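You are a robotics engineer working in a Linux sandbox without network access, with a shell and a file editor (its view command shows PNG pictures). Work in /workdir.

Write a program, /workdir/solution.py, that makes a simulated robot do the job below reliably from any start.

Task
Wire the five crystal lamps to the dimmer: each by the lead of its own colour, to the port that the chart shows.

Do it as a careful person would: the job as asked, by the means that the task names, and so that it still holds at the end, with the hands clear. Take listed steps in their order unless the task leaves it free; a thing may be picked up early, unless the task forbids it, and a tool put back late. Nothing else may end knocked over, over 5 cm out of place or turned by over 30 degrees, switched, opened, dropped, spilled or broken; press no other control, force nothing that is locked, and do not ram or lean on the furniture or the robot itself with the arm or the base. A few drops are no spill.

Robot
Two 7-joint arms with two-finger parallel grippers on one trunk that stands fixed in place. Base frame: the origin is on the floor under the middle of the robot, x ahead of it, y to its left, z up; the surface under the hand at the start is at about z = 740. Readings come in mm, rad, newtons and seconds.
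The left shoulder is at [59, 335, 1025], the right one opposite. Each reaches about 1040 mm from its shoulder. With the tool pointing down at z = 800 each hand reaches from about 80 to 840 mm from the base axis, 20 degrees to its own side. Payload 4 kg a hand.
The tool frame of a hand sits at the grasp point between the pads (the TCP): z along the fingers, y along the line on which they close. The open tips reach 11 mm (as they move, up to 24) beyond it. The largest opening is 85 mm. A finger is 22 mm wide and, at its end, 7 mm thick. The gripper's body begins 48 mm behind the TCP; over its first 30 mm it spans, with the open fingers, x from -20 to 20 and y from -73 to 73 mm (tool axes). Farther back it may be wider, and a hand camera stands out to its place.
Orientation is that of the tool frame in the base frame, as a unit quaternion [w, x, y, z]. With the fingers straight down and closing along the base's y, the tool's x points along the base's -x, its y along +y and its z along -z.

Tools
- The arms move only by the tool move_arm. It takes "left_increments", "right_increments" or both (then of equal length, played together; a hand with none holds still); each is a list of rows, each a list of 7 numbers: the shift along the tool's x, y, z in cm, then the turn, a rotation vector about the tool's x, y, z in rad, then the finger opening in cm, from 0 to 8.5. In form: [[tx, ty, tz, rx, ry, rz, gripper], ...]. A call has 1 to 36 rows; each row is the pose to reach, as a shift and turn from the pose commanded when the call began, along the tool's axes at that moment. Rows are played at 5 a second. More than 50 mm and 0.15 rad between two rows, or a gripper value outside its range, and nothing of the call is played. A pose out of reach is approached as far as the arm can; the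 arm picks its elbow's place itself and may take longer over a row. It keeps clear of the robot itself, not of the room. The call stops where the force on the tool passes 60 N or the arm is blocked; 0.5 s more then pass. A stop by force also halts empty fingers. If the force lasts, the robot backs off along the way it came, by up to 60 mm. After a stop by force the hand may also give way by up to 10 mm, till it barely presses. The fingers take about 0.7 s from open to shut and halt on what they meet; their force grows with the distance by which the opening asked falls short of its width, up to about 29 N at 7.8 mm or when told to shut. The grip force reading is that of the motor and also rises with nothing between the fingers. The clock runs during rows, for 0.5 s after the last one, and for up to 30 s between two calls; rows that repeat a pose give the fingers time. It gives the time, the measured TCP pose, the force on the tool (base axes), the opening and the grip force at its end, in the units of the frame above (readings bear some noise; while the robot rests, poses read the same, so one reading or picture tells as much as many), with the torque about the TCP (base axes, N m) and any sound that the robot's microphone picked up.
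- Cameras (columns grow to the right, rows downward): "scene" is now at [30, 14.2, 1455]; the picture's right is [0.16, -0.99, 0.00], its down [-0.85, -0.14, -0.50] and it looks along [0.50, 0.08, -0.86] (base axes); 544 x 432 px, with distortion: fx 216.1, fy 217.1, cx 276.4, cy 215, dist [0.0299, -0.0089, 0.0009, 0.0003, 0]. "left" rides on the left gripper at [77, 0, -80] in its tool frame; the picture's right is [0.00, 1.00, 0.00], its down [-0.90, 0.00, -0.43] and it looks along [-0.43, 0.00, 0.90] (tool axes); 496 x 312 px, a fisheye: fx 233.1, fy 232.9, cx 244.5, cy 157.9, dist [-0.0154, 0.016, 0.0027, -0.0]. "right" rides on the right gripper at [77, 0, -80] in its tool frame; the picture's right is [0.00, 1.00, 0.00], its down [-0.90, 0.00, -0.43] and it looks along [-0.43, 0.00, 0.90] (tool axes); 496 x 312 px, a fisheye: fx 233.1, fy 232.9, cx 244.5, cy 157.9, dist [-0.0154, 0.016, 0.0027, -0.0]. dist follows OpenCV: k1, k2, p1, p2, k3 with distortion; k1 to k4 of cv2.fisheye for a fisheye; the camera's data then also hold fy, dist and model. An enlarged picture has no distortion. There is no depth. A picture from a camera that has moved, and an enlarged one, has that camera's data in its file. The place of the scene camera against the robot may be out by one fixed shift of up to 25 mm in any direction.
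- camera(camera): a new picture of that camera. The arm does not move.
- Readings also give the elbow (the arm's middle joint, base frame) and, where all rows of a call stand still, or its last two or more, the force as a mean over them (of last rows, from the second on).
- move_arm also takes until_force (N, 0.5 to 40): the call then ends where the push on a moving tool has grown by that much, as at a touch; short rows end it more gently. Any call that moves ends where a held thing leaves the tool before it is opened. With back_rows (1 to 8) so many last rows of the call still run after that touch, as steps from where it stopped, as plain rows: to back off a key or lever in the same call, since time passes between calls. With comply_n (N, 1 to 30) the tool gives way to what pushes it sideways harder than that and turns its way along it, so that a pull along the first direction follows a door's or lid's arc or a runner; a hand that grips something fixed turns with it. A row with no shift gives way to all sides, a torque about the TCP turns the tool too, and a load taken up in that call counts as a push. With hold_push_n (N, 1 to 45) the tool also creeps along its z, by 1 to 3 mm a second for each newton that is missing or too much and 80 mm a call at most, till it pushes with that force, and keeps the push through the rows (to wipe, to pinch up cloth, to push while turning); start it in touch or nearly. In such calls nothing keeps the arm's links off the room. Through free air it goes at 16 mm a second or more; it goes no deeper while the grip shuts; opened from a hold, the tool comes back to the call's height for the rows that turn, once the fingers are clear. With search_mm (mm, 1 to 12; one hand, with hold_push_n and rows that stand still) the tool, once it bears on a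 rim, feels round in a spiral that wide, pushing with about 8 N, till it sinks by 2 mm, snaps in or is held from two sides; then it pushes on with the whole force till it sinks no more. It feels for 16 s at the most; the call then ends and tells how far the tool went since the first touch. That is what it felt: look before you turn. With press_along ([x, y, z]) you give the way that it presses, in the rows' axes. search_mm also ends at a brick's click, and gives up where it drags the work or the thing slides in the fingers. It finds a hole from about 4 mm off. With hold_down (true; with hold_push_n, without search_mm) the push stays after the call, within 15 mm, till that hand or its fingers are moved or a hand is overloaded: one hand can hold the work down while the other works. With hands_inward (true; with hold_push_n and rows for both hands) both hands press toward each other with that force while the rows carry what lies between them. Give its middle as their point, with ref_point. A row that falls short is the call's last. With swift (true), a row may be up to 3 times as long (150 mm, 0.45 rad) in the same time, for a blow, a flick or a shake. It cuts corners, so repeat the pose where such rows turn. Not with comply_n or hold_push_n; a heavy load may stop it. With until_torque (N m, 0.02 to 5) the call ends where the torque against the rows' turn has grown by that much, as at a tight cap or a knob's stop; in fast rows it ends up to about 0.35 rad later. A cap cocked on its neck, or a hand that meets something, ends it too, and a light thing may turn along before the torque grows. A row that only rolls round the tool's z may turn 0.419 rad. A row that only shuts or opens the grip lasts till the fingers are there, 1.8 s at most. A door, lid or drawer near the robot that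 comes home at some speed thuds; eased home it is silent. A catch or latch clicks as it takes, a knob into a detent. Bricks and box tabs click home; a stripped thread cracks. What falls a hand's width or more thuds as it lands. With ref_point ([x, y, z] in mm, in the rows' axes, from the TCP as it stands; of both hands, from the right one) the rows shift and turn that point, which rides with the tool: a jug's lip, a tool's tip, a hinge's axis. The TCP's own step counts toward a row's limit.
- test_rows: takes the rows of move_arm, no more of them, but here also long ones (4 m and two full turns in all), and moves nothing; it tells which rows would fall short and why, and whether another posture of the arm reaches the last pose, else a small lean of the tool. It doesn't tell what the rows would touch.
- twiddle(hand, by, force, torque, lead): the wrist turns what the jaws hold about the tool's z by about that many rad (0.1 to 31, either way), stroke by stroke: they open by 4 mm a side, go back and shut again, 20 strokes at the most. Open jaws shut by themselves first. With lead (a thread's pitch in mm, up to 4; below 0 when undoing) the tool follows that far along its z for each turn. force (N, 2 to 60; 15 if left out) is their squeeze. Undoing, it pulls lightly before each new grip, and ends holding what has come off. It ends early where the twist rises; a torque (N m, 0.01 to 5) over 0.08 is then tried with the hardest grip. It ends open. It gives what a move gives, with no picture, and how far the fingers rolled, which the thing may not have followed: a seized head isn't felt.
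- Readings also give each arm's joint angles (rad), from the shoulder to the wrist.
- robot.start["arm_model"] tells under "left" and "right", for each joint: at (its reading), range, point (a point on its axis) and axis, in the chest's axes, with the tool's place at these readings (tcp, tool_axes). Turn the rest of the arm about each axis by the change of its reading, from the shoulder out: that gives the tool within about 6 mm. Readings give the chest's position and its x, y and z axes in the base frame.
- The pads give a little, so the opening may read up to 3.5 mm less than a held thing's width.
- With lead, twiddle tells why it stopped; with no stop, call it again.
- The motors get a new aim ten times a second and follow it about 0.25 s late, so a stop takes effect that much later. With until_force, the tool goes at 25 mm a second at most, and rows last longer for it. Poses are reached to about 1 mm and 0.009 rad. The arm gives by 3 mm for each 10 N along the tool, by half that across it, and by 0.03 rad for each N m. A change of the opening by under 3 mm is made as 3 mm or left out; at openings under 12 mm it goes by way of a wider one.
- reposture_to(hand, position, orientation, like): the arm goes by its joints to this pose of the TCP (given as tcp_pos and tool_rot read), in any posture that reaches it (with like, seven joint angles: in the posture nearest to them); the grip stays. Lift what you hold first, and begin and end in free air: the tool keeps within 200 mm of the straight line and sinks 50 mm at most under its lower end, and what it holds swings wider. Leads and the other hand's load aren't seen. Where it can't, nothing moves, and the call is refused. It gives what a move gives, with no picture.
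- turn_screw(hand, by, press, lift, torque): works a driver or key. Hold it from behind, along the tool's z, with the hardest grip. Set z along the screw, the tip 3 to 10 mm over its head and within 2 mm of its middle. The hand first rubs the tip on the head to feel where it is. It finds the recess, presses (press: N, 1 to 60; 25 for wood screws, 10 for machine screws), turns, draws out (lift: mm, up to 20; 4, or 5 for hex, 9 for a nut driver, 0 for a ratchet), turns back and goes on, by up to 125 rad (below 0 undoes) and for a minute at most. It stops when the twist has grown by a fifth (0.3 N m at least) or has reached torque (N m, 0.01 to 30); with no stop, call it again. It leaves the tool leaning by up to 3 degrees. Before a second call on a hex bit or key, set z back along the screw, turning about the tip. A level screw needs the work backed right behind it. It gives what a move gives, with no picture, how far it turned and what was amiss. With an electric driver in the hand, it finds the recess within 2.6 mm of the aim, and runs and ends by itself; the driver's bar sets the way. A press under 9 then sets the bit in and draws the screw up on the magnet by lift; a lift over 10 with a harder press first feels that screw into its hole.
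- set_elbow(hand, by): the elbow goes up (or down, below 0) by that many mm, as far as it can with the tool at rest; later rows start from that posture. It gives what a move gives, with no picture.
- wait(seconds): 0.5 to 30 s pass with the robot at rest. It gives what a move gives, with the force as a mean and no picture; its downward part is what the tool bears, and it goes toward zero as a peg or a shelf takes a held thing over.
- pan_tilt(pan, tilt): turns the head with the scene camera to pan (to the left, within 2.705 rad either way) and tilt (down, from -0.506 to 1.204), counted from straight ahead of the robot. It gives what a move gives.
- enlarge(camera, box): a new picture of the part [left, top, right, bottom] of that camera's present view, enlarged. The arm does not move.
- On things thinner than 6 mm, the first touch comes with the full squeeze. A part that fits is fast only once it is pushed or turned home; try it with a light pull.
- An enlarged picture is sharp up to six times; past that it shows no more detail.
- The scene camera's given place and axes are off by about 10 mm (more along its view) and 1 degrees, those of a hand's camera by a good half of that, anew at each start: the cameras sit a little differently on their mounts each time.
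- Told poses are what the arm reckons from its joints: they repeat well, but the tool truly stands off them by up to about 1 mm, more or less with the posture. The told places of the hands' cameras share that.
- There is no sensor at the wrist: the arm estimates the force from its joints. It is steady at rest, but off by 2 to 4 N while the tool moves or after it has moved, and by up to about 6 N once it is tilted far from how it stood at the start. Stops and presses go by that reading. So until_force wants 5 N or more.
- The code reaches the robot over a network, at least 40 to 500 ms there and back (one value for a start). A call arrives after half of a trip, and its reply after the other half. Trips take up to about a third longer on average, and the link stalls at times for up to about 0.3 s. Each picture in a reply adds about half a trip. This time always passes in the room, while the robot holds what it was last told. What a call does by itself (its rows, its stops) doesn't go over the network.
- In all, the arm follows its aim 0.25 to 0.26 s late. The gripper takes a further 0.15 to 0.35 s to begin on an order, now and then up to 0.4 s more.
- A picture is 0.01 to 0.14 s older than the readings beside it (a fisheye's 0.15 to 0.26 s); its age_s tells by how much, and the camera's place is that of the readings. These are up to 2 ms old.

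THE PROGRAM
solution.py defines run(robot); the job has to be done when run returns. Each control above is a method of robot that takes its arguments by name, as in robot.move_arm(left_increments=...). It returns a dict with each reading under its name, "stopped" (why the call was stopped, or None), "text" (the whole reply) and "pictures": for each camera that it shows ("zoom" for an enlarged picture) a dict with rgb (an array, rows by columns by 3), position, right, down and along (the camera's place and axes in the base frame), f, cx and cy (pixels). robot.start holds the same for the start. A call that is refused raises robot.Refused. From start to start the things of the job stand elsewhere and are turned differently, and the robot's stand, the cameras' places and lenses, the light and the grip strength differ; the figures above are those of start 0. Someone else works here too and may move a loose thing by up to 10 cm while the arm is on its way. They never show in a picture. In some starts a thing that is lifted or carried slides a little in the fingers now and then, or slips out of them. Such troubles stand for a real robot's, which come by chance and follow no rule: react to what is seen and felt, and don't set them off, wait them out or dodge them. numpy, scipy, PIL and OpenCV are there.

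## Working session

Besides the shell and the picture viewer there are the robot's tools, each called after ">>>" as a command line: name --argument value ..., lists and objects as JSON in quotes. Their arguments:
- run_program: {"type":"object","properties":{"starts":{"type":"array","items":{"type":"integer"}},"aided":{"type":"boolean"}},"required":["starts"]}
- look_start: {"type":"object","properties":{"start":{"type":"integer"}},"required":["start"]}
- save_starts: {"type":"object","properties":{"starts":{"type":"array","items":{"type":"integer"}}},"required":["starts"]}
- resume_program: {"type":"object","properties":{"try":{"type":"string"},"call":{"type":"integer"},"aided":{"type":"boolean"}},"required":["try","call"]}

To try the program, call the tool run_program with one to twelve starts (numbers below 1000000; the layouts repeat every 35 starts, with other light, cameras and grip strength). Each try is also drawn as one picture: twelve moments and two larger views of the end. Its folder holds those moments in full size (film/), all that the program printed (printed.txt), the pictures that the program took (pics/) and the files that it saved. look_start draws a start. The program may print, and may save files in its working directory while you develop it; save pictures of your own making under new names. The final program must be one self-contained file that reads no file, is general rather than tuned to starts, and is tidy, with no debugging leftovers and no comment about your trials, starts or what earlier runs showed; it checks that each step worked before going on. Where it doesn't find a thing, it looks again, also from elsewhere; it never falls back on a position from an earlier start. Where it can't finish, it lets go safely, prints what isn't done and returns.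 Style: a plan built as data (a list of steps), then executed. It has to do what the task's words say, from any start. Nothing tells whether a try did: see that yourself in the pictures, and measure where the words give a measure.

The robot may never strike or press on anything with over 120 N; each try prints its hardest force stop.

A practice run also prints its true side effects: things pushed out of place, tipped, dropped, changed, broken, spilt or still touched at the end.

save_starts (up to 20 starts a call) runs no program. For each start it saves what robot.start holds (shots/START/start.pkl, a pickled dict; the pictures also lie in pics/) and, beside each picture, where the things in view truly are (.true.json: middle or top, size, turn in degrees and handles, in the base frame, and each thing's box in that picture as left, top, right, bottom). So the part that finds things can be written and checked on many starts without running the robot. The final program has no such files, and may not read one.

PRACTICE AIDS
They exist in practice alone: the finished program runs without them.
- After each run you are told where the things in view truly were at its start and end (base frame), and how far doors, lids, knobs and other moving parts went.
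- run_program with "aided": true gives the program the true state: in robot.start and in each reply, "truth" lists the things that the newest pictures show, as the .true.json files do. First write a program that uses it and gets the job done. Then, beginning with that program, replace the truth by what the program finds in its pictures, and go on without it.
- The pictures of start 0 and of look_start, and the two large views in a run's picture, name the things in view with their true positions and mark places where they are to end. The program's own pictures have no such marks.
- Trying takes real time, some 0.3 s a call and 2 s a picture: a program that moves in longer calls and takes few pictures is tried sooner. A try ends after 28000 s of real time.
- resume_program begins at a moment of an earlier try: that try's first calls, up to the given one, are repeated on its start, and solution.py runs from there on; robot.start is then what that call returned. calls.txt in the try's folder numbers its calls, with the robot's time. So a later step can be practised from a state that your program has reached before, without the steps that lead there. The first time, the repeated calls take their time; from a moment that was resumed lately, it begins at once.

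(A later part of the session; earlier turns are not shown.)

>>> run_program --starts '[42,46,51,52,37,39,38,40]' --aided true

```text
start 42: the program ran to its end; ended at 1062 s after 508 calls; force stops 0; side effects: none; picture: runs/043_start42/film.png
truly, at the start (base frame, mm): orange lead middle [436.0, -7.0, 742.0]; orange plug middle [562.0, 74.0, 747.0], turned -81.0 degrees; orange plug middle [571.0, -38.0, 747.0], turned -79.0 degrees; white lead middle [464.0, -258.0, 743.0]; white plug middle [595.0, -195.0, 747.0], turned -87.0 degrees; white plug middle [599.0, -311.0, 747.0], turned -88.0 degrees; purple lead middle [482.0, -208.0, 743.0]; purple plug middle [603.0, -127.0, 747.0], turned -80.0 degrees; purple plug middle [624.0, -242.0, 747.0], turned -80.0 degrees; blue lead middle [558.0, 267.0, 743.0]; blue plug middle [633.0, 391.0, 747.0], turned -55.0 degrees; blue plug middle [700.0, 297.0, 747.0], turned -55.0 degrees; green lead middle [479.0, -7.0, 744.0]; green plug middle [619.0, 27.0, 747.0], turned -99.0 degrees; green plug middle [602.0, -85.0, 747.0], turned -100.0 degrees; selenite lamp middle [759.0, 194.0, 840.0], turned -87.0 degrees
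truly, at the end (base frame, mm): orange lead middle [651.0, 165.0, 752.0]; orange plug middle [822.0, 285.0, 770.0], turned -65.0 degrees; orange plug middle [694.0, 10.0, 770.0], turned -92.0 degrees; white lead middle [574.0, 39.0, 751.0]; white plug middle [682.0, 188.0, 770.0], turned -86.0 degrees; white plug middle [693.0, -63.0, 769.0], turned -90.0 degrees; purple lead middle [579.0, -88.0, 752.0]; purple plug middle [695.0, 45.0, 770.0], turned -91.0 degrees; purple plug middle [706.0, -203.0, 770.0], turned -90.0 degrees; blue lead middle [584.0, -161.0, 755.0]; blue plug middle [694.0, -26.0, 770.0], turned -92.0 degrees; blue plug middle [711.0, -301.0, 770.0], turned -101.0 degrees; green lead middle [582.0, -254.0, 752.0]; green plug middle [692.0, -99.0, 770.0], turned -90.0 degrees; green plug middle [689.0, -427.0, 770.0], turned -109.0 degrees; end ball middle [514.0, 550.0, 758.0], turned -90.0 degrees
All five lamps are wired.
1056.4 508

start 46: the program ran to its end; ended at 97 s after 77 calls; force stops 0; side effects: none; picture: runs/043_start46/film.png
truly, at the start (base frame, mm): orange lead middle [353.0, 95.0, 743.0]; orange plug middle [496.0, 68.0, 747.0], turned -124.0 degrees; orange plug middle [430.0, -28.0, 747.0], turned -124.0 degrees; white lead middle [334.0, -408.0, 742.0]; white plug middle [478.0, -390.0, 747.0], turned -106.0 degrees; white plug middle [446.0, -501.0, 747.0], turned -106.0 degrees; purple lead middle [350.0, -246.0, 744.0]; purple plug middle [465.0, -161.0, 747.0], turned -79.0 degrees; purple plug middle [496.0, -274.0, 747.0], turned -78.0 degrees; blue lead middle [393.0, 253.0, 743.0]; blue plug middle [537.0, 269.0, 747.0], turned -107.0 degrees; blue plug middle [503.0, 158.0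, 747.0], turned -107.0 degrees; green lead middle [365.0, -138.0, 743.0]; green plug middle [502.0, -91.0, 747.0], turned -94.0 degrees; green plug middle [494.0, -206.0, 747.0], turned -94.0 degrees; selenite lamp middle [683.0, 78.0, 840.0], turned -74.0 degrees
truly, at the end (base frame, mm): orange lead middle [353.0, 95.0, 743.0]; orange plug middle [496.0, 68.0, 747.0], turned -124.0 degrees; orange plug middle [430.0, -28.0, 747.0], turned -124.0 degrees; white lead middle [334.0, -408.0, 742.0]; white plug middle [478.0, -390.0, 747.0], turned -106.0 degrees; white plug middle [446.0, -501.0, 747.0], turned -106.0 degrees; purple lead middle [350.0, -246.0, 744.0]; purple plug middle [465.0, -161.0, 747.0], turned -79.0 degrees; purple plug middle [496.0, -274.0, 747.0], turned -78.0 degrees; blue lead middle [393.0, 253.0, 743.0]; blue plug middle [537.0, 269.0, 747.0], turned -107.0 degrees; blue plug middle [503.0, 158.0, 747.0], turned -107.0 degrees; green lead middle [365.0, -138.0, 743.0]; green plug middle [502.0, -91.0, 747.0], turned -94.0 degrees; green plug middle [494.0, -206.0, 747.0], turned -94.0 degrees; end ball middle [414.0, 450.0, 758.0], turned -90.0 degrees
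Could not calibrate the right camera: the right hand fell short of its pose
Could not calibrate the right camera: the right hand fell short of its pose
Could not calibrate the right camera: the right hand fell short of its pose
Giving up: the right hand fell short of its pose
Not done: the purple lead in port 1; the purple lead in its lamp; the orange lead in port 2; the orange lead in its lamp; the blue lead in port 3; the blue lead in its lamp; the white lead in port 4; the white lead in its lamp; the green lead in port 5; the green lead in its lamp
96.5 77

start 51: the program ran to its end; ended at 1107 s after 557 calls; force stops 0; side effects: none; picture: runs/043_start51/film.png
truly, at the start (base frame, mm): orange lead middle [450.0, 83.0, 743.0]; orange plug middle [574.0, 159.0, 747.0], turned -82.0 degrees; orange plug middle [590.0, 45.0, 747.0], turned -82.0 degrees; white lead middle [438.0, -374.0, 743.0]; white plug middle [578.0, -350.0, 747.0], turned -105.0 degrees; white plug middle [556.0, -461.0, 747.0], turned -104.0 degrees; purple lead middle [503.0, -256.0, 744.0]; purple plug middle [623.0, -171.0, 747.0], turned -77.0 degrees; purple plug middle [643.0, -287.0, 747.0], turned -78.0 degrees; blue lead middle [583.0, 269.0, 743.0]; blue plug middle [685.0, 373.0, 747.0], turned -68.0 degrees; blue plug middle [729.0, 265.0, 747.0], turned -68.0 degrees; green lead middle [469.0, -69.0, 743.0]; green plug middle [602.0, -9.0, 747.0], turned -89.0 degrees; green plug middle [603.0, -125.0, 747.0], turned -89.0 degrees; selenite lamp middle [784.0, 124.0, 840.0], turned -88.0 degrees
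truly, at the end (base frame, mm): orange lead middle [624.0, 103.0, 752.0]; orange plug middle [780.0, 239.0, 770.0], turned -75.0 degrees; orange plug middle [694.0, -35.0, 769.0], turned -80.0 degrees; white lead middle [642.0, -59.0, 763.0]; white plug middle [703.0, 121.0, 770.0], turned -86.0 degrees; white plug middle [710.0, -106.0, 770.0], turned -78.0 degrees; purple lead middle [597.0, -130.0, 753.0]; purple plug middle [686.0, 0.0, 769.0], turned -77.0 degrees; purple plug middle [725.0, -244.0, 770.0], turned -82.0 degrees; blue lead middle [589.0, -227.0, 752.0]; blue plug middle [702.0, -70.0, 770.0], turned -78.0 degrees; blue plug middle [707.0, -355.0, 770.0], turned -91.0 degrees; green lead middle [632.0, -285.0, 752.0]; green plug middle [716.0, -141.0, 769.0], turned -77.0 degrees; green plug middle [766.0, -452.0, 770.0], turned -116.0 degrees; end ball middle [514.0, 500.0, 758.0], turned -90.0 degrees
Looking again: the green lead was not gripped cleanly
Looking again: the blue plug has shifted in the fingers
All five lamps are wired.
1104.5 557

start 52: the program ran to its end; ended at 891 s after 466 calls; force stops 0; side effects: none; picture: runs/043_start52/film.png
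truly, at the start (base frame, mm): orange lead middle [399.0, 181.0, 743.0]; orange plug middle [542.0, 156.0, 747.0], turned -124.0 degrees; orange plug middle [478.0, 58.0, 747.0], turned -120.0 degrees; white lead middle [332.0, -232.0, 743.0]; white plug middle [458.0, -157.0, 747.0], turned -74.0 degrees; white plug middle [469.0, -263.0, 747.0], turned -83.0 degrees; purple lead middle [439.0, 23.0, 744.0]; purple plug middle [578.0, 34.0, 747.0], turned -105.0 degrees; purple plug middle [548.0, -78.0, 747.0], turned -105.0 degrees; blue lead middle [327.0, 195.0, 743.0]; blue plug middle [439.0, 288.0, 747.0], turned -74.0 degrees; blue plug middle [471.0, 179.0, 747.0], turned -76.0 degrees; green lead middle [425.0, -140.0, 743.0]; green plug middle [515.0, -26.0, 747.0], turned -62.0 degrees; green plug middle [570.0, -129.0, 747.0], turned -63.0 degrees; agate lamp middle [687.0, -257.0, 822.0], turned -90.0 degrees
truly, at the end (base frame, mm): orange lead middle [514.0, 211.0, 751.0]; orange plug middle [651.0, 343.0, 770.0], turned -87.0 degrees; orange plug middle [612.0, 69.0, 769.0], turned -93.0 degrees; white lead middle [486.0, 125.0, 752.0]; white plug middle [601.0, 241.0, 770.0], turned -106.0 degrees; white plug middle [610.0, -4.0, 769.0], turned -92.0 degrees; purple lead middle [485.0, -5.0, 751.0]; purple plug middle [614.0, 104.0, 770.0], turned -91.0 degrees; purple plug middle [599.0, -137.0, 769.0], turned -90.0 degrees; blue lead middle [494.0, -111.0, 755.0]; blue plug middle [612.0, 32.0, 770.0], turned -91.0 degrees; blue plug middle [605.0, -256.0, 770.0], turned -91.0 degrees; green lead middle [515.0, -197.0, 751.0]; green plug middle [610.0, -40.0, 769.0], turned -90.0 degrees; green plug middle [637.0, -362.0, 770.0], turned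 -104.0 degrees; thumb nut middle [382.0, -585.0, 756.0], turned -90.0 degrees
Looking again: the fingers did not get down to the table
Looking again: the green plug does not sit cleanly in the fingers
Looking again: the fingers did not get down to the table
All five lamps are wired.
887.7 466

start 37: the program ran to its end; ended at 1055 s after 523 calls; force stops 0; side effects: none; picture: runs/043_start37/film.png
truly, at the start (base frame, mm): orange lead middle [449.0, 101.0, 745.0]; orange plug middle [560.0, 195.0, 747.0], turned -75.0 degrees; orange plug middle [593.0, 83.0, 747.0], turned -75.0 degrees; white lead middle [365.0, -217.0, 742.0]; white plug middle [452.0, -101.0, 747.0], turned -60.0 degrees; white plug middle [509.0, -201.0, 747.0], turned -60.0 degrees; purple lead middle [379.0, 17.0, 744.0]; purple plug middle [506.0, 90.0, 747.0], turned -81.0 degrees; purple plug middle [517.0, -24.0, 747.0], turned -83.0 degrees; blue lead middle [477.0, 424.0, 743.0]; blue plug middle [588.0, 518.0, 747.0], turned -73.0 degrees; blue plug middle [621.0, 407.0, 747.0], turned -73.0 degrees; green lead middle [440.0, 125.0, 743.0]; green plug middle [583.0, 151.0, 747.0], turned -103.0 degrees; green plug middle [557.0, 38.0, 747.0], turned -103.0 degrees; amethyst lamp middle [751.0, -107.0, 827.0], turned -93.0 degrees
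truly, at the end (base frame, mm): orange lead middle [594.0, 244.0, 758.0]; orange plug middle [699.0, 434.0, 770.0], turned -92.0 degrees; orange plug middle [648.0, 116.0, 769.0], turned -76.0 degrees; white lead middle [571.0, 84.0, 754.0]; white plug middle [664.0, 255.0, 770.0], turned -72.0 degrees; white plug middle [664.0, 45.0, 770.0], turned -74.0 degrees; purple lead middle [540.0, -1.0, 750.0]; purple plug middle [639.0, 150.0, 770.0], turned -75.0 degrees; purple plug middle [671.0, -103.0, 770.0], turned -93.0 degrees; blue lead middle [581.0, -18.0, 763.0]; blue plug middle [656.0, 81.0, 770.0], turned -76.0 degrees; blue plug middle [647.0, -209.0, 770.0], turned 89.0 degrees; green lead middle [563.0, -127.0, 765.0]; green plug middle [637.0, -314.0, 770.0], turned -104.0 degrees; green plug middle [672.0, 11.0, 769.0], turned -77.0 degrees; thumb nut middle [431.0, -535.0, 756.0], turned -90.0 degrees
Looking again: the green lead was not gripped cleanly
Looking again: the green plug has shifted in the fingers
All five lamps are wired.
1052.9 523

start 39: the program ran to its end; ended at 1323 s after 604 calls; force stops 0; side effects: none; picture: runs/043_start39/film.png
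truly, at the start (base frame, mm): orange lead middle [398.0, 188.0, 744.0]; orange plug middle [542.0, 195.0, 747.0], turned -111.0 degrees; orange plug middle [502.0, 85.0, 747.0], turned -111.0 degrees; white lead middle [395.0, -306.0, 743.0]; white plug middle [540.0, -311.0, 747.0], turned -116.0 degrees; white plug middle [489.0, -416.0, 747.0], turned -116.0 degrees; purple lead middle [374.0, -126.0, 743.0]; purple plug middle [472.0, -20.0, 747.0], turned -69.0 degrees; purple plug middle [520.0, -126.0, 747.0], turned -66.0 degrees; blue lead middle [443.0, 275.0, 743.0]; blue plug middle [510.0, 405.0, 747.0], turned -51.0 degrees; blue plug middle [583.0, 314.0, 747.0], turned -51.0 degrees; green lead middle [367.0, -19.0, 743.0]; green plug middle [503.0, 30.0, 747.0], turned -93.0 degrees; green plug middle [496.0, -86.0, 747.0], turned -94.0 degrees; agate lamp middle [669.0, -311.0, 822.0], turned -94.0 degrees
truly, at the end (base frame, mm): orange lead middle [502.0, 154.0, 752.0]; orange plug middle [637.0, 293.0, 770.0], turned -59.0 degrees; orange plug middle [601.0, 18.0, 770.0], turned -102.0 degrees; white lead middle [509.0, 80.0, 760.0]; white plug middle [608.0, 184.0, 770.0], turned -86.0 degrees; white plug middle [586.0, -52.0, 770.0], turned -103.0 degrees; purple lead middle [487.0, -58.0, 750.0]; purple plug middle [608.0, 53.0, 770.0], turned -102.0 degrees; purple plug middle [603.0, -200.0, 770.0], turned -93.0 degrees; blue lead middle [476.0, -148.0, 752.0]; blue plug middle [592.0, -17.0, 770.0], turned -101.0 degrees; blue plug middle [588.0, -304.0, 769.0], turned -95.0 degrees; green lead middle [491.0, -253.0, 752.0]; green plug middle [578.0, -88.0, 770.0], turned -100.0 degrees; green plug middle [610.0, -418.0, 770.0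], turned -93.0 degrees; end ball middle [414.0, 550.0, 758.0], turned -90.0 degrees
Looking again: the green plug has shifted in the fingers
Looking again: the blue plug has shifted in the fingers
Looking again: the fingers did not get down to the table
Looking again: the fingers did not get down to the table
Looking again: the white plug could not be made out
Looking again: the left hand was stopped: stopped in row 5 (left hand): the held thing left the tool; the commanded pose is now the measured one
Looking again: the white cord does not lie free there
Looking again: the fingers did not get down to the table
All five lamps are wired.
1318.8 604

start 38: the program ran to its end; ended at 1010 s after 570 calls; force stops 0; side effects: none; picture: runs/043_start38/film.png
truly, at the start (base frame, mm): orange lead middle [347.0, 81.0, 743.0]; orange plug middle [477.0, 153.0, 747.0], turned -81.0 degrees; orange plug middle [482.0, 41.0, 747.0], turned -86.0 degrees; white lead middle [306.0, -366.0, 743.0]; white plug middle [451.0, -352.0, 747.0], turned -108.0 degrees; white plug middle [414.0, -463.0, 747.0], turned -108.0 degrees; purple lead middle [390.0, -74.0, 743.0]; purple plug middle [534.0, -87.0, 747.0], turned -118.0 degrees; purple plug middle [479.0, -189.0, 747.0], turned -118.0 degrees; blue lead middle [265.0, 173.0, 741.0]; blue plug middle [409.0, 181.0, 747.0], turned -110.0 degrees; blue plug middle [369.0, 72.0, 747.0], turned -111.0 degrees; green lead middle [307.0, -23.0, 744.0]; green plug middle [434.0, -14.0, 747.0], turned -112.0 degrees; green plug middle [430.0, -119.0, 747.0], turned -116.0 degrees; selenite lamp middle [629.0, 142.0, 840.0], turned -85.0 degrees
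truly, at the end (base frame, mm): orange lead middle [494.0, 125.0, 754.0]; orange plug middle [580.0, 298.0, 770.0], turned -110.0 degrees; orange plug middle [584.0, -46.0, 770.0], turned -72.0 degrees; white lead middle [464.0, -21.0, 754.0]; white plug middle [549.0, 137.0, 770.0], turned -85.0 degrees; white plug middle [607.0, -114.0, 770.0], turned -72.0 degrees; purple lead middle [451.0, -149.0, 750.0]; purple plug middle [573.0, -12.0, 769.0], turned -71.0 degrees; purple plug middle [572.0, -263.0, 769.0], turned -88.0 degrees; blue lead middle [447.0, -213.0, 751.0]; blue plug middle [596.0, -80.0, 770.0], turned -72.0 degrees; blue plug middle [523.0, -360.0, 769.0], turned -92.0 degrees; green lead middle [475.0, -288.0, 752.0]; green plug middle [619.0, -148.0, 769.0], turned -72.0 degrees; green plug middle [548.0, -460.0, 770.0], turned -124.0 degrees; end ball middle [364.0, 500.0, 758.0], turned -90.0 degrees
Looking again: the orange plug does not sit cleanly in the fingers
Looking again: the white lead was not gripped cleanly
Looking again: the right hand fell short of its pose
Looking again: the right hand fell short of its pose
All five lamps are wired.
1008.5 570

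start 40: the program ran to its end; ended at 937 s after 469 calls; force stops 0; side effects: none; picture: runs/043_start40/film.png
truly, at the start (base frame, mm): orange lead middle [424.0, 101.0, 743.0]; orange plug middle [492.0, 228.0, 747.0], turned -51.0 degrees; orange plug middle [566.0, 139.0, 747.0], turned -51.0 degrees; white lead middle [384.0, -353.0, 742.0]; white plug middle [485.0, -248.0, 747.0], turned -67.0 degrees; white plug middle [529.0, -355.0, 747.0], turned -67.0 degrees; purple lead middle [501.0, -102.0, 743.0]; purple plug middle [646.0, -97.0, 747.0], turned -111.0 degrees; purple plug middle [604.0, -205.0, 747.0], turned -111.0 degrees; blue lead middle [460.0, 463.0, 743.0]; blue plug middle [605.0, 454.0, 747.0], turned -117.0 degrees; blue plug middle [552.0, 351.0, 747.0], turned -117.0 degrees; green lead middle [430.0, 70.0, 743.0]; green plug middle [601.0, 67.0, 747.0], turned -108.0 degrees; green plug middle [498.0, -33.0, 747.0], turned -105.0 degrees; selenite lamp middle [713.0, 223.0, 840.0], turned -81.0 degrees
truly, at the end (base frame, mm): orange lead middle [587.0, 243.0, 752.0]; orange plug middle [739.0, 384.0, 770.0], turned -98.0 degrees; orange plug middle [638.0, 72.0, 770.0], turned -92.0 degrees; white lead middle [509.0, 94.0, 752.0]; white plug middle [632.0, 211.0, 770.0], turned -80.0 degrees; white plug middle [639.0, 0.0, 770.0], turned -90.0 degrees; purple lead middle [542.0, -38.0, 751.0]; purple plug middle [639.0, 107.0, 769.0], turned -89.0 degrees; purple plug middle [683.0, -142.0, 769.0], turned -84.0 degrees; blue lead middle [525.0, -115.0, 754.0]; blue plug middle [638.0, 36.0, 770.0], turned -90.0 degrees; blue plug middle [640.0, -259.0, 770.0], turned -88.0 degrees; green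 lead middle [544.0, -187.0, 752.0]; green plug middle [638.0, -37.0, 770.0], turned -89.0 degrees; green plug middle [663.0, -362.0, 770.0], turned -126.0 degrees; thumb nut middle [432.0, -585.0, 756.0], turned -90.0 degrees
All five lamps are wired.
933.4 469
```

```bash
cd /workdir; python3 sm.py 043 bad 2>&1 | head -120; grep -n short runs/043_start46/log.txt | head
```

```text
== 043_start37 16 moves; peaks 12 18 15 20 18 6 15 20 10 18
c224 s65 wh (510,-142|-77) r0.1 !NOHOLE (670.3,83.6,770.0|14.2) [[671.2 84.2  H =>4 6N
c259 s73 gr (567,103|-71) fill0.79 opt[237.8,126.5,70] !DRAW green (567,103|-71) 197 <l0,cord,y3> (433,255|-64) (498,455|-98) cord 0.000 l0.1,cord,y3.1 w2.8
c292 s82 gr (581,146|-74) fill0.78 opt[164.8,34.2,70] l0.17,light,y0.4 w3.2 !green lead was not gripped cleanly
c303 s86 gr (591,141|-65) fill0.78 opt[340.8,237.2,70] !DRAW green (591,141|-65) 118 <l0,cord,y3> (575,173|-63) (385,173|-29) cord 0.000 l0.1,cord,y3.1 w3.2 !SNAG z800.7 F[0.70 0.60 -1.9] row 4 force
c354 s98 gr (574,127|-43) opt[153.8,64,70] r0.1,light,y0.2 p9.2 sh3.6 re(549,0|0) P0.3/18 LU-9.0/-6.9 spot(585,-35|0) !green plug has shifted in fingers
c441 s118 bl (591,506|76) l0.1 !NOHOLE (671.0,84.1,770.0|13.9) [] H =>3 10N
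c523 t1053 !END []
== 043_start38 15 moves; peaks 15 20 19 12 16 7 15 6 14 14 13
c87 s36 gr (427,-1|81) r0.1,y-0.2 p-6.9 sh-9.6 r0.1,light p-4.0 sh4.4 re(468,-95|-22) P0.5/24 H LU3.6/0.57 =>5 20N FAIL spot(505,-132|0)
c140 s44 gr (507,-132|1) r0.1 p3.4 r0.1,light p3.4 re(553,-144|0) P0.4/20 !NOHOLE (603.6,-72.6,770.0|14.7) [[617.2 -108 H =>5 19N
c191 s53 pu (480,-189|-27) opt[17,14,70] r0.1,light re(513,-156|0) P0.7/21 P0.6/29 !NOHOLE (588.9,-256.9,770.0|1.1) [] =>L 12N
c294 s75 bl (392,85|93) opt[36.5,14,70] l0.1,light p4.0 re(464,21|0) P0.2/20 !NOHOLE (610.5,-74.2,770.0|19.8) [[623.4 -108 H =>3 15N
c340 s83 or (504,-28|14) opt[159.5,14,70] l0.1,light !orange plug does not sit cleanly in fingers
c379 s95 or (505,-17|-56) l0.1 !NOHOLE (609.8,-74.3,770.0|19.8) [[624.0 -108 H =>2 14N
c420 s103 wh (451,-352|-18) opt[156.8,14.8,70] r0.1,light w6.0 !white lead was not gripped cleanly
c432 s107 wh (447,-359|-24) opt[256.8,64,70] r0.1,light p-3.4 T0.80/30 spot(488,-302|-22) !right hand fell short of its pose
c450 s112 wh (492,-303|-6) r0.1 r0.1,light p6.3 T0.80/30 spot(488,-170|0) !right hand fell short of its pose
c515 s126 wh (420,-309|-93) opt[219.5,15.5,70] r0.1,light re(536,-230|0) P0.7/22 P0.7/30 P0.7/38 !NOHOLE (610.0,-74.3,770.0|19.8) [] H =>4 13N
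c570 t1008 !END []
== 043_start39 21 moves; peaks 19 10 19 4 18 10 7 7 10 18
c88 s37 gr (454,-13|86) opt[34.2,14,70] r0.1,light,y-0.2 p6.3 sh-5.2 re(530,-45|51) P0.5/17 H LU-0.80/6.9 spot(446,-81|17) !green plug has shifted in fingers
c121 s44 gr (444,-83|48) r0.1 r0.1,light p4.0 re(410,-117|0) P0.3/25 !NOHOLE (604.1,-21.5,770.0|-11.0) [[597.0 -56 H =>5 10N
c230 s67 or (502,85|-21) l0.1 !NOHOLE (606.4,-21.5,770.0|-11.0) [[606.9 -20 H =>2 18N
c316 s87 bl (554,195|20) opt[50,14,70] r0.1,light re(558,147|0) P3.1/18 P0.4/20 LU-0.80/-6.3 spot(558,99|0) !blue plug has shifted in fingers
c418 s109 wh (538,-311|-25) opt[154.5,14,70] !high [4.3 3.5 13.0] [-2.7 -0.10 7.3] stopped !fingers did not get down to table
c427 s113 wh (538,-311|-25) opt[144.2,64,70] !high [2.9 1.7 13.0] [-0.40 -0.20 6.2] stoppe !fingers did not get down to table
c436 s117 wh (488,-415|-25) r0.1 !NOHOLE (608.6,-20.5,770.0|-12.0) [] H =>4 10N
c473 s125 wh (545,-293|-14) fill0.63 !white plug could not be made out
c480 s129 wh !DRAW white (549,-295|-15) 306 <l0,cord,y0> (396,-236|-45) (396,-146|-79) cord 0.000 l0.1,cord w3.3
c495 s133 wh (462,-294|-72) opt[144.8,14,70] l0.17,light,y0.2 p-4.0 T0.80/30 !SNAG z786.7 F[1.5 0.000 1.8] row 5 held
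c511 s138 wh (466,-293|-67) opt[145.5,64,10] !DRAW white (466,-293|-67) 229 <r0,cord,y0> (352,-102|-106) (417,96|-108) cord 3.0 r0.1,cord w2.4
c531 s143 wh (419,-90|-91) fill0.84 opt[285,91.2,70] !DRAW white (419,-90|-91) 115 <r0,cord,y0> (417,-41|-90) (331,-69|-55) cord 106.5 !white cord does not lie free there
c542 s148 wh (418,-90|-91) fill0.84 opt[285.5,96.5,170] !high [-0.94 0.003 2.7] [-2.2 -2.4 4.8] None !fingers did not get down to table
c604 t1319 !END []
== 043_start40 13 moves; peaks 16 14 16 15 19 14 12 7 10 7
c140 s49 or (565,139|38) l0.1 !NOHOLE (653.1,34.9,770.0|-0.3) [[653.4 34.9  H =>2 16N
c238 s71 wh (516,-188|-80) r0.1 !NOHOLE (653.7,34.8,770.0|-0.3) [[653.7 -36.8 H =>4 14N
c315 s86 gr (554,119|91) !DRAW green (554,119|91) 167 <r0,cord,y3> (559,-36|99) (459,-174|64) cord 0.000 r0.1,cord,y3.1 w3.6
c469 t933 !END []
== 043_start42 14 moves; peaks 12 12 12 7 20 16 17 16 10 16
c351 s91 pu (604,-126|6) fill0.76 opt[162,260,70] !DRAW purple (604,-126|6) 52 <l0,cord,y0> (546,-135|10) (476,-135|-0) cord 0.000 l0.1,cord w3.1
c450 s115 bl (548,105|83) opt[23.5,14,70] l0.1,light re(563,45|22) P3.5/25 P0.4/25 !NOHOLE (709.1,-26.8,770.0|-1.7) [] H =>3 16N
c508 t1056 !END []
== 043_start46 2 moves; peaks 
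c42 s19 !STEP calibrate the right camera the right hand fell short of its pose
c59 s26 !STEP calibrate the right camera the right hand fell short of its pose
c76 s33 !STEP calibrate the right camera the right hand fell short of its pose
== 043_start51 18 moves; peaks 19 15 15 12 13 13 13 18 11 19
c138 s47 gr (603,-125|0) r0.1 T0.80/30 !NOHOLE (780.6,-459.2,770.0|-26.5) [] =>L 15N
c170 s55 gr !DRAW green (627,-56|82) 77 <r0,cord,y3> (621,-90|74) (591,-130|54) cord 0.000 r0.1,cord,y3.1 w6.8 !green lead was not gripped cleanly
c181 s59 gr (627,-58|78) !DRAW green (627,-58|78) 85 <r0,cord,y3> (613,-114|74) (556,-156|40) cord 0.000 r0.1,cord,y3.1 w3.0
c241 s71 or (590,45|7) l0.1 !NOHOLE (713.1,-66.9,770.0|11.1) [[711.8 -67. H =>2 13N
c326 s91 wh (641,-155|-0) fill0.74 opt[153,188,70] !DRAW white (641,-155|-0) 263 <r0,cord,y3> (431,-306|105) (496,-506|108) cord 0.000 r0.1,cord,y3.1 w2.7
c387 s107 wh (658,-314|-78) r0.1 T0.80/30 !NOHOLE (713.7,-67.6,770.0|11.4) [[713.4 -66. H =>4 18N
c473 s127 bl (543,63|91) opt[117,14,70] l0.1,light sh-12.0 re(532,-18|22) P0.6/17 !NOHOLE (714.6,-66.5,770.0|11.1) [] H spot(486,-44|0) !blue plug has shifted in fingers
c557 t1104 !END []
== 043_start52 14 moves; peaks 12 18 6 19 17 15 11 7 7 15
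c84 s37 pu (578,33|-15) l0.1 H !AG[2.3 =>1 18N
c200 s58 wh (459,-157|16) l0.1 !NOHOLE (617.6,237.4,770.0|-18.3) [] =>L 17N
c232 s66 wh (386,-100|-103) opt[4.2,14,70] r0.1 !NOHOLE (627.7,31.3,770.0|-2.4) [[625.8 -40.4 H =>4 15N
c270 s74 gr (577,-19|-12) opt[103,14,70] !high [-0.39 6.6 7.9] [-2.7 5.5 10.5] None !fingers did not get down to table
c279 s78 gr (572,-127|-12) opt[169,14,70] r0.1,light,y-0.2 !green plug does not sit cleanly in fingers
c291 s83 gr (577,-19|-12) opt[145.2,64,70] !high [-0.45 0.51 1.4] [-0.40 1.0 3.1] None !fingers did not get down to table
c300 s87 gr (570,-130|-20) opt[153,101.5,70] !DRAW green (570,-130|-20) 170 <r0,cord,y0> (422,-94|-2) (422,-284|31) cord 0.000 r0.1,cord w3.1
c407 s113 bl (443,154|97) opt[265.2,42.5,70] l0.1,light p3.4 re(555,139|0) P0.8/22 P0.7/28 P0.6/35 !NOHOLE (629.1,31.8,770.0|-2.0) [] H =>3 15N
c466 t888 !END []
3:c40 s19 t54   short right [-4.2 13.9 -2.5] [0.20 1.2 -0.20] 122 rad) right joints allow a turn about the tool's z of: [0.0, -6.109] chest position: [0.0, -0.1, 1024.7] chest axes: [[1.0, 0.0, 0.0], [0.0, 1.0, 0.0], [0.0, 0.0, 1.0]] head pan, tilt: [0.0, 0.951]
4:c41 s19 t54   short right [-5.3 13.8 -3.4] [0.20 0.80 -0.30] 122 rad) right joints allow a turn about the tool's z of: [0.0, -6.109] chest position: [0.0, -0.1, 1024.7] chest axes: [[1.0, 0.0, 0.0], [0.0, 1.0, 0.0], [0.0, 0.0, 1.0]] head pan, tilt: [0.0, 0.951]
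5:c42 s19 t55   short right [-5.3 14.9 -3.6] [0.50 0.40 -0.40] 122 rad) right joints allow a turn about the tool's z of: [0.0, -6.109] chest position: [0.0, -0.1, 1024.7] chest axes: [[1.0, 0.0, 0.0], [0.0, 1.0, 0.0], [0.0, 0.0, 1.0]] head pan, tilt: [0.0, 0.951]
6:c42 s19 t55 STEP calibrate the right camera the right hand fell short of its pose
7:c57 s26 t72   short right [-3.9 13.3 -2.6] [0.000 0.80 -0.80] 122 rad) right joints allow a turn about the tool's z of: [0.0, -6.109] chest position: [0.0, -0.1, 1024.7] chest axes: [[1.0, 0.0, 0.0], [0.0, 1.0, 0.0], [0.0, 0.0, 1.0]] head pan, tilt: [0.0, 0.951]
8:c58 s26 t73   short right [-3.9 13.6 -2.3] [-0.10 0.70 -0.80] 122 rad) right joints allow a turn about the tool's z of: [0.0, -6.109] chest position: [0.0, -0.1, 1024.7] chest axes: [[1.0, 0.0, 0.0], [0.0, 1.0, 0.0], [0.0, 0.0, 1.0]] head pan, tilt: [0.0, 0.951]
9:c59 s26 t74   short right [-4.0 13.5 -2.4] [-0.10 0.70 -0.80] 122 rad) right joints allow a turn about the tool's z of: [0.0, -6.109] chest position: [0.0, -0.1, 1024.7] chest axes: [[1.0, 0.0, 0.0], [0.0, 1.0, 0.0], [0.0, 0.0, 1.0]] head pan, tilt: [0.0, 0.951]
10:c59 s26 t74 STEP calibrate the right camera the right hand fell short of its pose
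11:c74 s33 t91   short right [-4.2 12.6 -2.5] [0.70 0.70 0.10] 122 rad) right joints allow a turn about the tool's z of: [0.0, -6.109] chest position: [0.0, -0.1, 1024.7] chest axes: [[1.0, 0.0, 0.0], [0.0, 1.0, 0.0], [0.0, 0.0, 1.0]] head pan, tilt: [0.0, 0.951]
12:c75 s33 t92   short right [-4.4 12.9 -2.4] [0.70 0.80 0.10] 122 rad) right joints allow a turn about the tool's z of: [0.0, -6.109] chest position: [0.0, -0.1, 1024.7] chest axes: [[1.0, 0.0, 0.0], [0.0, 1.0, 0.0], [0.0, 0.0, 1.0]] head pan, tilt: [0.0, 0.951]
```

```bash
cd /workdir; wc -l src/*.py; cat src/a_head.py src/b_rig.py
```

```text
   156 src/a_head.py
   129 src/b_rig.py
   114 src/c_maps.py
   339 src/d_find.py
    66 src/dev.py
   193 src/e_measure.py
   164 src/f_hand.py
   294 src/g_scene.py
   523 src/h_job.py
  1978 total
"""Wire five crystal lamps to a dimmer, each by the lead of its colour, to the port on the chart.

The head camera reads the chart and keeps track of the leads. The hand cameras, calibrated on the
dimmer's ports, measure sockets and plugs. Lengths are in mm, angles in rad, in the base frame.
"""
import re
from contextlib import contextmanager, suppress
from dataclasses import dataclass, replace
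from functools import partial
from itertools import combinations, islice, permutations, product

import cv2
import numpy as np
from scipy import ndimage, sparse
from scipy.optimize import least_squares, linear_sum_assignment, minimize
from scipy.sparse.csgraph import dijkstra
from scipy.spatial import cKDTree
from scipy.spatial.transform import Rotation

HANDS = ("left", "right")
SIDE = {"left": 1, "right": -1}
OTHER = {"left": "right", "right": "left"}
UP = np.array([0.0, 0.0, 1.0])
WRIST, REACH = 310.0, 718.0          # the wrist behind the TCP, and its reach from the shoulder
FINGERTIP, FINGER_WIDTH = 23.7, 22.0
SEAM = (FINGER_WIDTH / 2, 0.0, 3.0)   # where the shut pads meet, on the camera's side (tool axes)
TILTS = (0.1, 0.17, 0.26, 0.34)      # the more upright the hand, the better it holds a plug
HOVER = 90.0                         # how far above a plug the hand looks at it
CARRY = 60.0                         # how high a plug is carried: loose leads arch up from the table
CAGE = 19.0                          # an opening that frees a plug, but does not let it roll away
EASED = 11.0                         # an opening that still holds a plug, but lets it be pressed deeper
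BEARING = 6.5                        # bearing down harder than this tips a plug in the fingers
SNAG_FORCE = 7.0                     # a lead that pulls harder than this has caught on something

# The things of the job.
TABLE = 740.0
SOCKET_Z = TABLE + 30.0
DIMMER_TOP = TABLE + 68.0
PORTS = (1, 2, 3, 4, 5)
PORT_PITCH = 36.0
PLUG_RADIUS = 6.8
PLUG_Z = TABLE + PLUG_RADIUS
BODY, PIN, CONE = 31.0, 9.0, 10.0
SEATED = 16.0                        # from a socket's face to the middle of a plug that is home
LEAD = 545.0                         # the length of a lead with its plugs
COLOURS = ("purple", "orange", "blue", "white", "green")
HUES = {"purple": (0.45, 0.89), "orange": (0.72, -0.69), "blue": (-0.62, 0.78), "green": (-0.68, -0.73)}


class Trouble(Exception):
    """A step did not come off; it may be tried again after a fresh look."""


class Snag(Trouble):
    """A move through free air was stopped."""


# ---------------------------------------------------------------------------------- geometry

def heading(yaw):
    return np.array([np.cos(yaw), np.sin(yaw), 0.0])


def leftward(yaw):
    return np.array([-np.sin(yaw), np.cos(yaw), 0.0])


def wrap(angle):
    return (angle + np.pi) % (2 * np.pi) - np.pi


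def at_height(point, z):
    return np.array([point[0], point[1], z])


def flat_distance(a, b):
    return float(np.hypot(a[0] - b[0], a[1] - b[1]))


def tool_axes(yaw=0.0, tilt=0.0, roll=0.0):
    """Fingers down and tilted toward the heading yaw, the camera behind them, rolled about that heading."""
    return Rotation.from_euler("ZXY", [yaw, roll, np.pi - tilt]).as_matrix()


def shifted(pose, shift):
    return pose[0] + shift, pose[1]


def turned(pose, pivot, rotation):
    """This pose, turned about a pivot by a rotation vector."""
    turn = Rotation.from_rotvec(rotation).as_matrix()
    return pivot + turn @ (pose[0] - pivot), turn @ pose[1]


def between(start, poses, step):
    """Poses at short, even steps on the straight way from start through these poses."""
    path, (position, axes) = [], start
    for goal, goal_axes in poses:
        turn = Rotation.from_matrix(axes.T @ goal_axes).as_rotvec()
        count = int(max(1, np.ceil(np.linalg.norm(goal - position) / step), np.ceil(np.linalg.norm(turn) / 0.13)))
        for share in np.arange(1, count + 1) / count:
            path.append((position + share * (goal - position), axes @ Rotation.from_rotvec(share * turn).as_matrix()))
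        position, axes = path[-1]
    return path


def sample(image, uv):
    """Bilinear values of a one-channel image at pixel places (..., 2); zero outside."""
    return ndimage.map_coordinates(image, [uv[..., 1], uv[..., 0]], order=1, cval=0.0)


class Shot:
    """A picture without distortion. `fix` corrects the told camera pose: a shift and a turn, in its axes."""

    def __init__(self, picture, fix):
        self.rgb = np.asarray(picture["rgb"])
        self.f = float(picture["f"])
        self.centre = np.array([picture["cx"], picture["cy"]], float)
        self.told = told_pose(picture)
        self.correct(fix)

    def correct(self, fix):
        self.position, self.axes = corrected(self.told, fix)
        return self

    def project(self, points):
        v = (np.asarray(points, float) - self.position) @ self.axes
        return v[..., :2] / np.maximum(v[..., 2:], 1.0) * self.f + self.centre

    def hit(self, uv, z):
        """Where the rays through these pixels meet the level z."""
        xy = (np.asarray(uv, float) - self.centre) / self.f
        ray = np.concatenate([xy, np.ones_like(xy[..., :1])], -1) @ self.axes.T
        return self.position + ray * (z - self.position[2]) / ray[..., 2:]

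    def scale(self, point):
        """Pixels for each mm at this point."""
        return self.f / float((point - self.position) @ self.axes[:, 2])

    def warp(self, points):
        """The picture's colours at a grid of points, and which of these it shows."""
        uv = self.project(points).astype(np.float32)
        height, width = self.rgb.shape[:2]
        shown = (uv > 1).all(-1) & (uv[..., 0] < width - 2) & (uv[..., 1] < height - 2)
        return cv2.remap(self.rgb, uv, None, cv2.INTER_LINEAR, borderMode=cv2.BORDER_REPLICATE), shown


def told_pose(picture):
    axes = np.array([picture["right"], picture["down"], picture["along"]], float).T
    return np.array(picture["position"], float), axes


def corrected(pose, fix):
    position, axes = pose
    return position + axes @ fix[:3], axes @ Rotation.from_rotvec(fix[3:]).as_matrix()


# ---------------------------------------------------------------------------------- the robot

class Rig:
    """Moves to poses in the base frame, and aimed pictures."""

    def __init__(self, robot):
        self.robot = robot
        self.reading = robot.start
        self.lens = robot.start["pictures"]
        self.aim = {hand: self.pose(hand) for hand in HANDS}
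        self.opening = {hand: self.width(hand) for hand in HANDS}
        self.fix = {camera: np.zeros(6) for camera in HANDS + ("scene",)}
        self.head = told_pose(self.lens["scene"])
        self.mount, self.shoulder = {}, {}
        self.heard = set()
        chest = np.array(robot.start["chest position"])
        for hand in HANDS:
            (tcp, tool), (position, axes) = self.pose(hand), told_pose(self.lens[hand])
            self.mount[hand] = tool.T @ (position - tcp), tool.T @ axes
            self.shoulder[hand] = chest + robot.start["arm_model"][hand]["point"][1]

    def pose(self, hand):
        w, x, y, z = self.reading[hand + "_tool_rot"]
        return np.array(self.reading[hand + "_tcp_pos"], float), Rotation.from_quat([x, y, z, w]).as_matrix()

    def width(self, hand):
        return self.reading[hand + "_gripper_width"]

    def force(self, hand):
        return np.array(self.reading[hand + "_force"], float)

    def overreach(self, hand, position, axes):
        """By how much the wrist would lie beyond the arm's comfortable reach."""
        return float(np.linalg.norm(position - WRIST * axes[:, 2] - self.shoulder[hand])) - REACH

    def twist_room(self, hand, position, axes):
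        """How far the hand could still turn about the upright at this pose; below zero, it is out of range."""
        (x, y, _), across = position - self.shoulder[hand], axes[:, 1]
        twist = 1.3 + wrap(SIDE[hand] * (np.arctan2(-across[0], across[1]) - np.arctan2(y, x)) - 1.3)
        slack = -self.overreach(hand, position, axes)
        return min(twist + min(0.75, 0.11 + 0.0025 * slack), min(3.1, 0.9 + 0.022 * slack) - twist)

    def reaches(self, hand, pose, twist=0.0):
        return self.overreach(hand, *pose) <= 0 and self.twist_room(hand, *pose) > twist

    def balls(self, hand, poses, opening):
        """Centres and radii of balls that enclose the hand, its camera and its forearm at all these poses."""
        half, centres = opening / 2, []
        balls = np.array([(0, s * (half + y), z, r) for s in (1, -1) for y, z, r in ((2, 12, 11), (9, -15, 14))]
                         + [(0, s * (0.4 * half + 30), -45, 22) for s in (1, -1)]
                         + [(77, 0, -90, 28), (0, 0, -85, 42), (0, 0, -130, 46), (0, 0, -190, 52),
                            (0, 0, -250, 56), (0, 0, -WRIST, 58)])
        for position, axes in poses:
            points = position + balls[:, :3] @ axes.T
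            forearm = self.shoulder[hand] + 400 * UP - points[-1]
            centres += [points, points[-1] + np.outer((70, 140), forearm / np.linalg.norm(forearm))]
        return np.concatenate(centres), np.tile(np.r_[balls[:, 3], 50, 50], len(poses))

    def within_reach(self, hand, position, axes):
        """This position, drawn in toward the shoulder as far as needed."""
        position = np.array(position, float)
        while self.overreach(hand, position, axes) > 0:
            inward = at_height(self.shoulder[hand] - position, 0.0)
            position += 5 * inward / np.linalg.norm(inward)
        return position

    def move(self, hand, *poses, opening=None, step=45.0, rest=0, **options):
        """Go straight through these poses, (position, axes) each. Returns the reply of the last call."""
        if opening is not None:
            self.opening[hand] = opening
        path = between(self.aim[hand], poses or [self.aim[hand]], step)
        path += path[-1:] * rest
        while path:
            part, path = path[:30], path[30:]
            origin, frame = self.aim[hand]
            grip = float(np.clip(self.opening[hand], 0, 85)) / 10
            rows = [[*(frame.T @ (p - origin) / 10).tolist(),
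                     *Rotation.from_matrix(frame.T @ r).as_rotvec().tolist(), grip] for p, r in part]
            self.reading = self.robot.move_arm(**{hand + "_increments": rows}, **options)
            self.heard.update(re.findall(r"\b(snap|pop)\b", self.reading["text"]))
            self.aim[hand] = self.pose(hand) if self.reading["stopped"] else part[-1]
            if self.reading["stopped"]:
                break
        return self.reading

    def travel(self, hand, *poses, **options):
        """A move through free air, which has to arrive. The next move makes up for what little it misses by."""
        for _ in range(3):
            reply = self.move(hand, *poses, **options)
            if reply["stopped"]:
                note("  SNAG", hand, self.pose(hand)[0], self.force(hand), reply["stopped"][:62])  #dev
                raise Snag(f"the {hand} hand was stopped: {reply['stopped']}")
            (position, axes), (goal, goal_axes) = self.pose(hand), self.aim[hand]
            self.aim[hand] = position, axes
            if (np.linalg.norm(position - goal) < 3.5
                    and Rotation.from_matrix(axes.T @ goal_axes).magnitude() < 0.03):
                return
            note("  short", hand, position - goal, self.force(hand), reply["text"][-200:].replace("\n", " "))  #dev
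            poses = [(goal, goal_axes)]
        raise Trouble(f"the {hand} hand fell short of its pose")

    def turn_head(self, pan, tilt):
        self.reading = self.robot.pan_tilt(pan=float(pan), tilt=float(tilt))
        self.head = told_pose(self.robot.camera(camera="scene")["pictures"]["scene"])

    def look(self, camera, points):
        """An enlarged picture that takes in these points."""
        pose, lens = self.head, self.lens[camera]
        if camera != "scene":
            (tcp, tool), (offset, axes) = self.pose(camera), self.mount[camera]
            pose = tcp + tool @ offset, tool @ axes
        position, axes = corrected(pose, self.fix[camera])
        v = (np.asarray(points, float) - position) @ axes
        radius = np.maximum(np.hypot(v[:, 0], v[:, 1]), 1e-6)
        spread = radius / v[:, 2] if camera == "scene" else np.arctan2(radius, v[:, 2])
        uv = v[:, :2] * (lens["f"] * spread / radius)[:, None] + [lens["cx"], lens["cy"]]
        size = np.array(lens["rgb"].shape[1::-1])
        low = np.clip(np.floor(uv.min(0)), 0, size - 40)
        high = np.clip(np.ceil(uv.max(0)), low + 40, size)
        reply = self.robot.enlarge(camera=camera, box=[int(n) for n in (*low, *high)])
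        return Shot(reply["pictures"]["zoom"], self.fix[camera])


def block(centre, yaw, along, across, height=(0.0, 0.0)):
    """The corners of a box, given by its spans ahead of, left of and above a point."""
    return np.array([centre + a * heading(yaw) + b * leftward(yaw) + c * UP
                     for a, b, c in product(along, across, height)])
```

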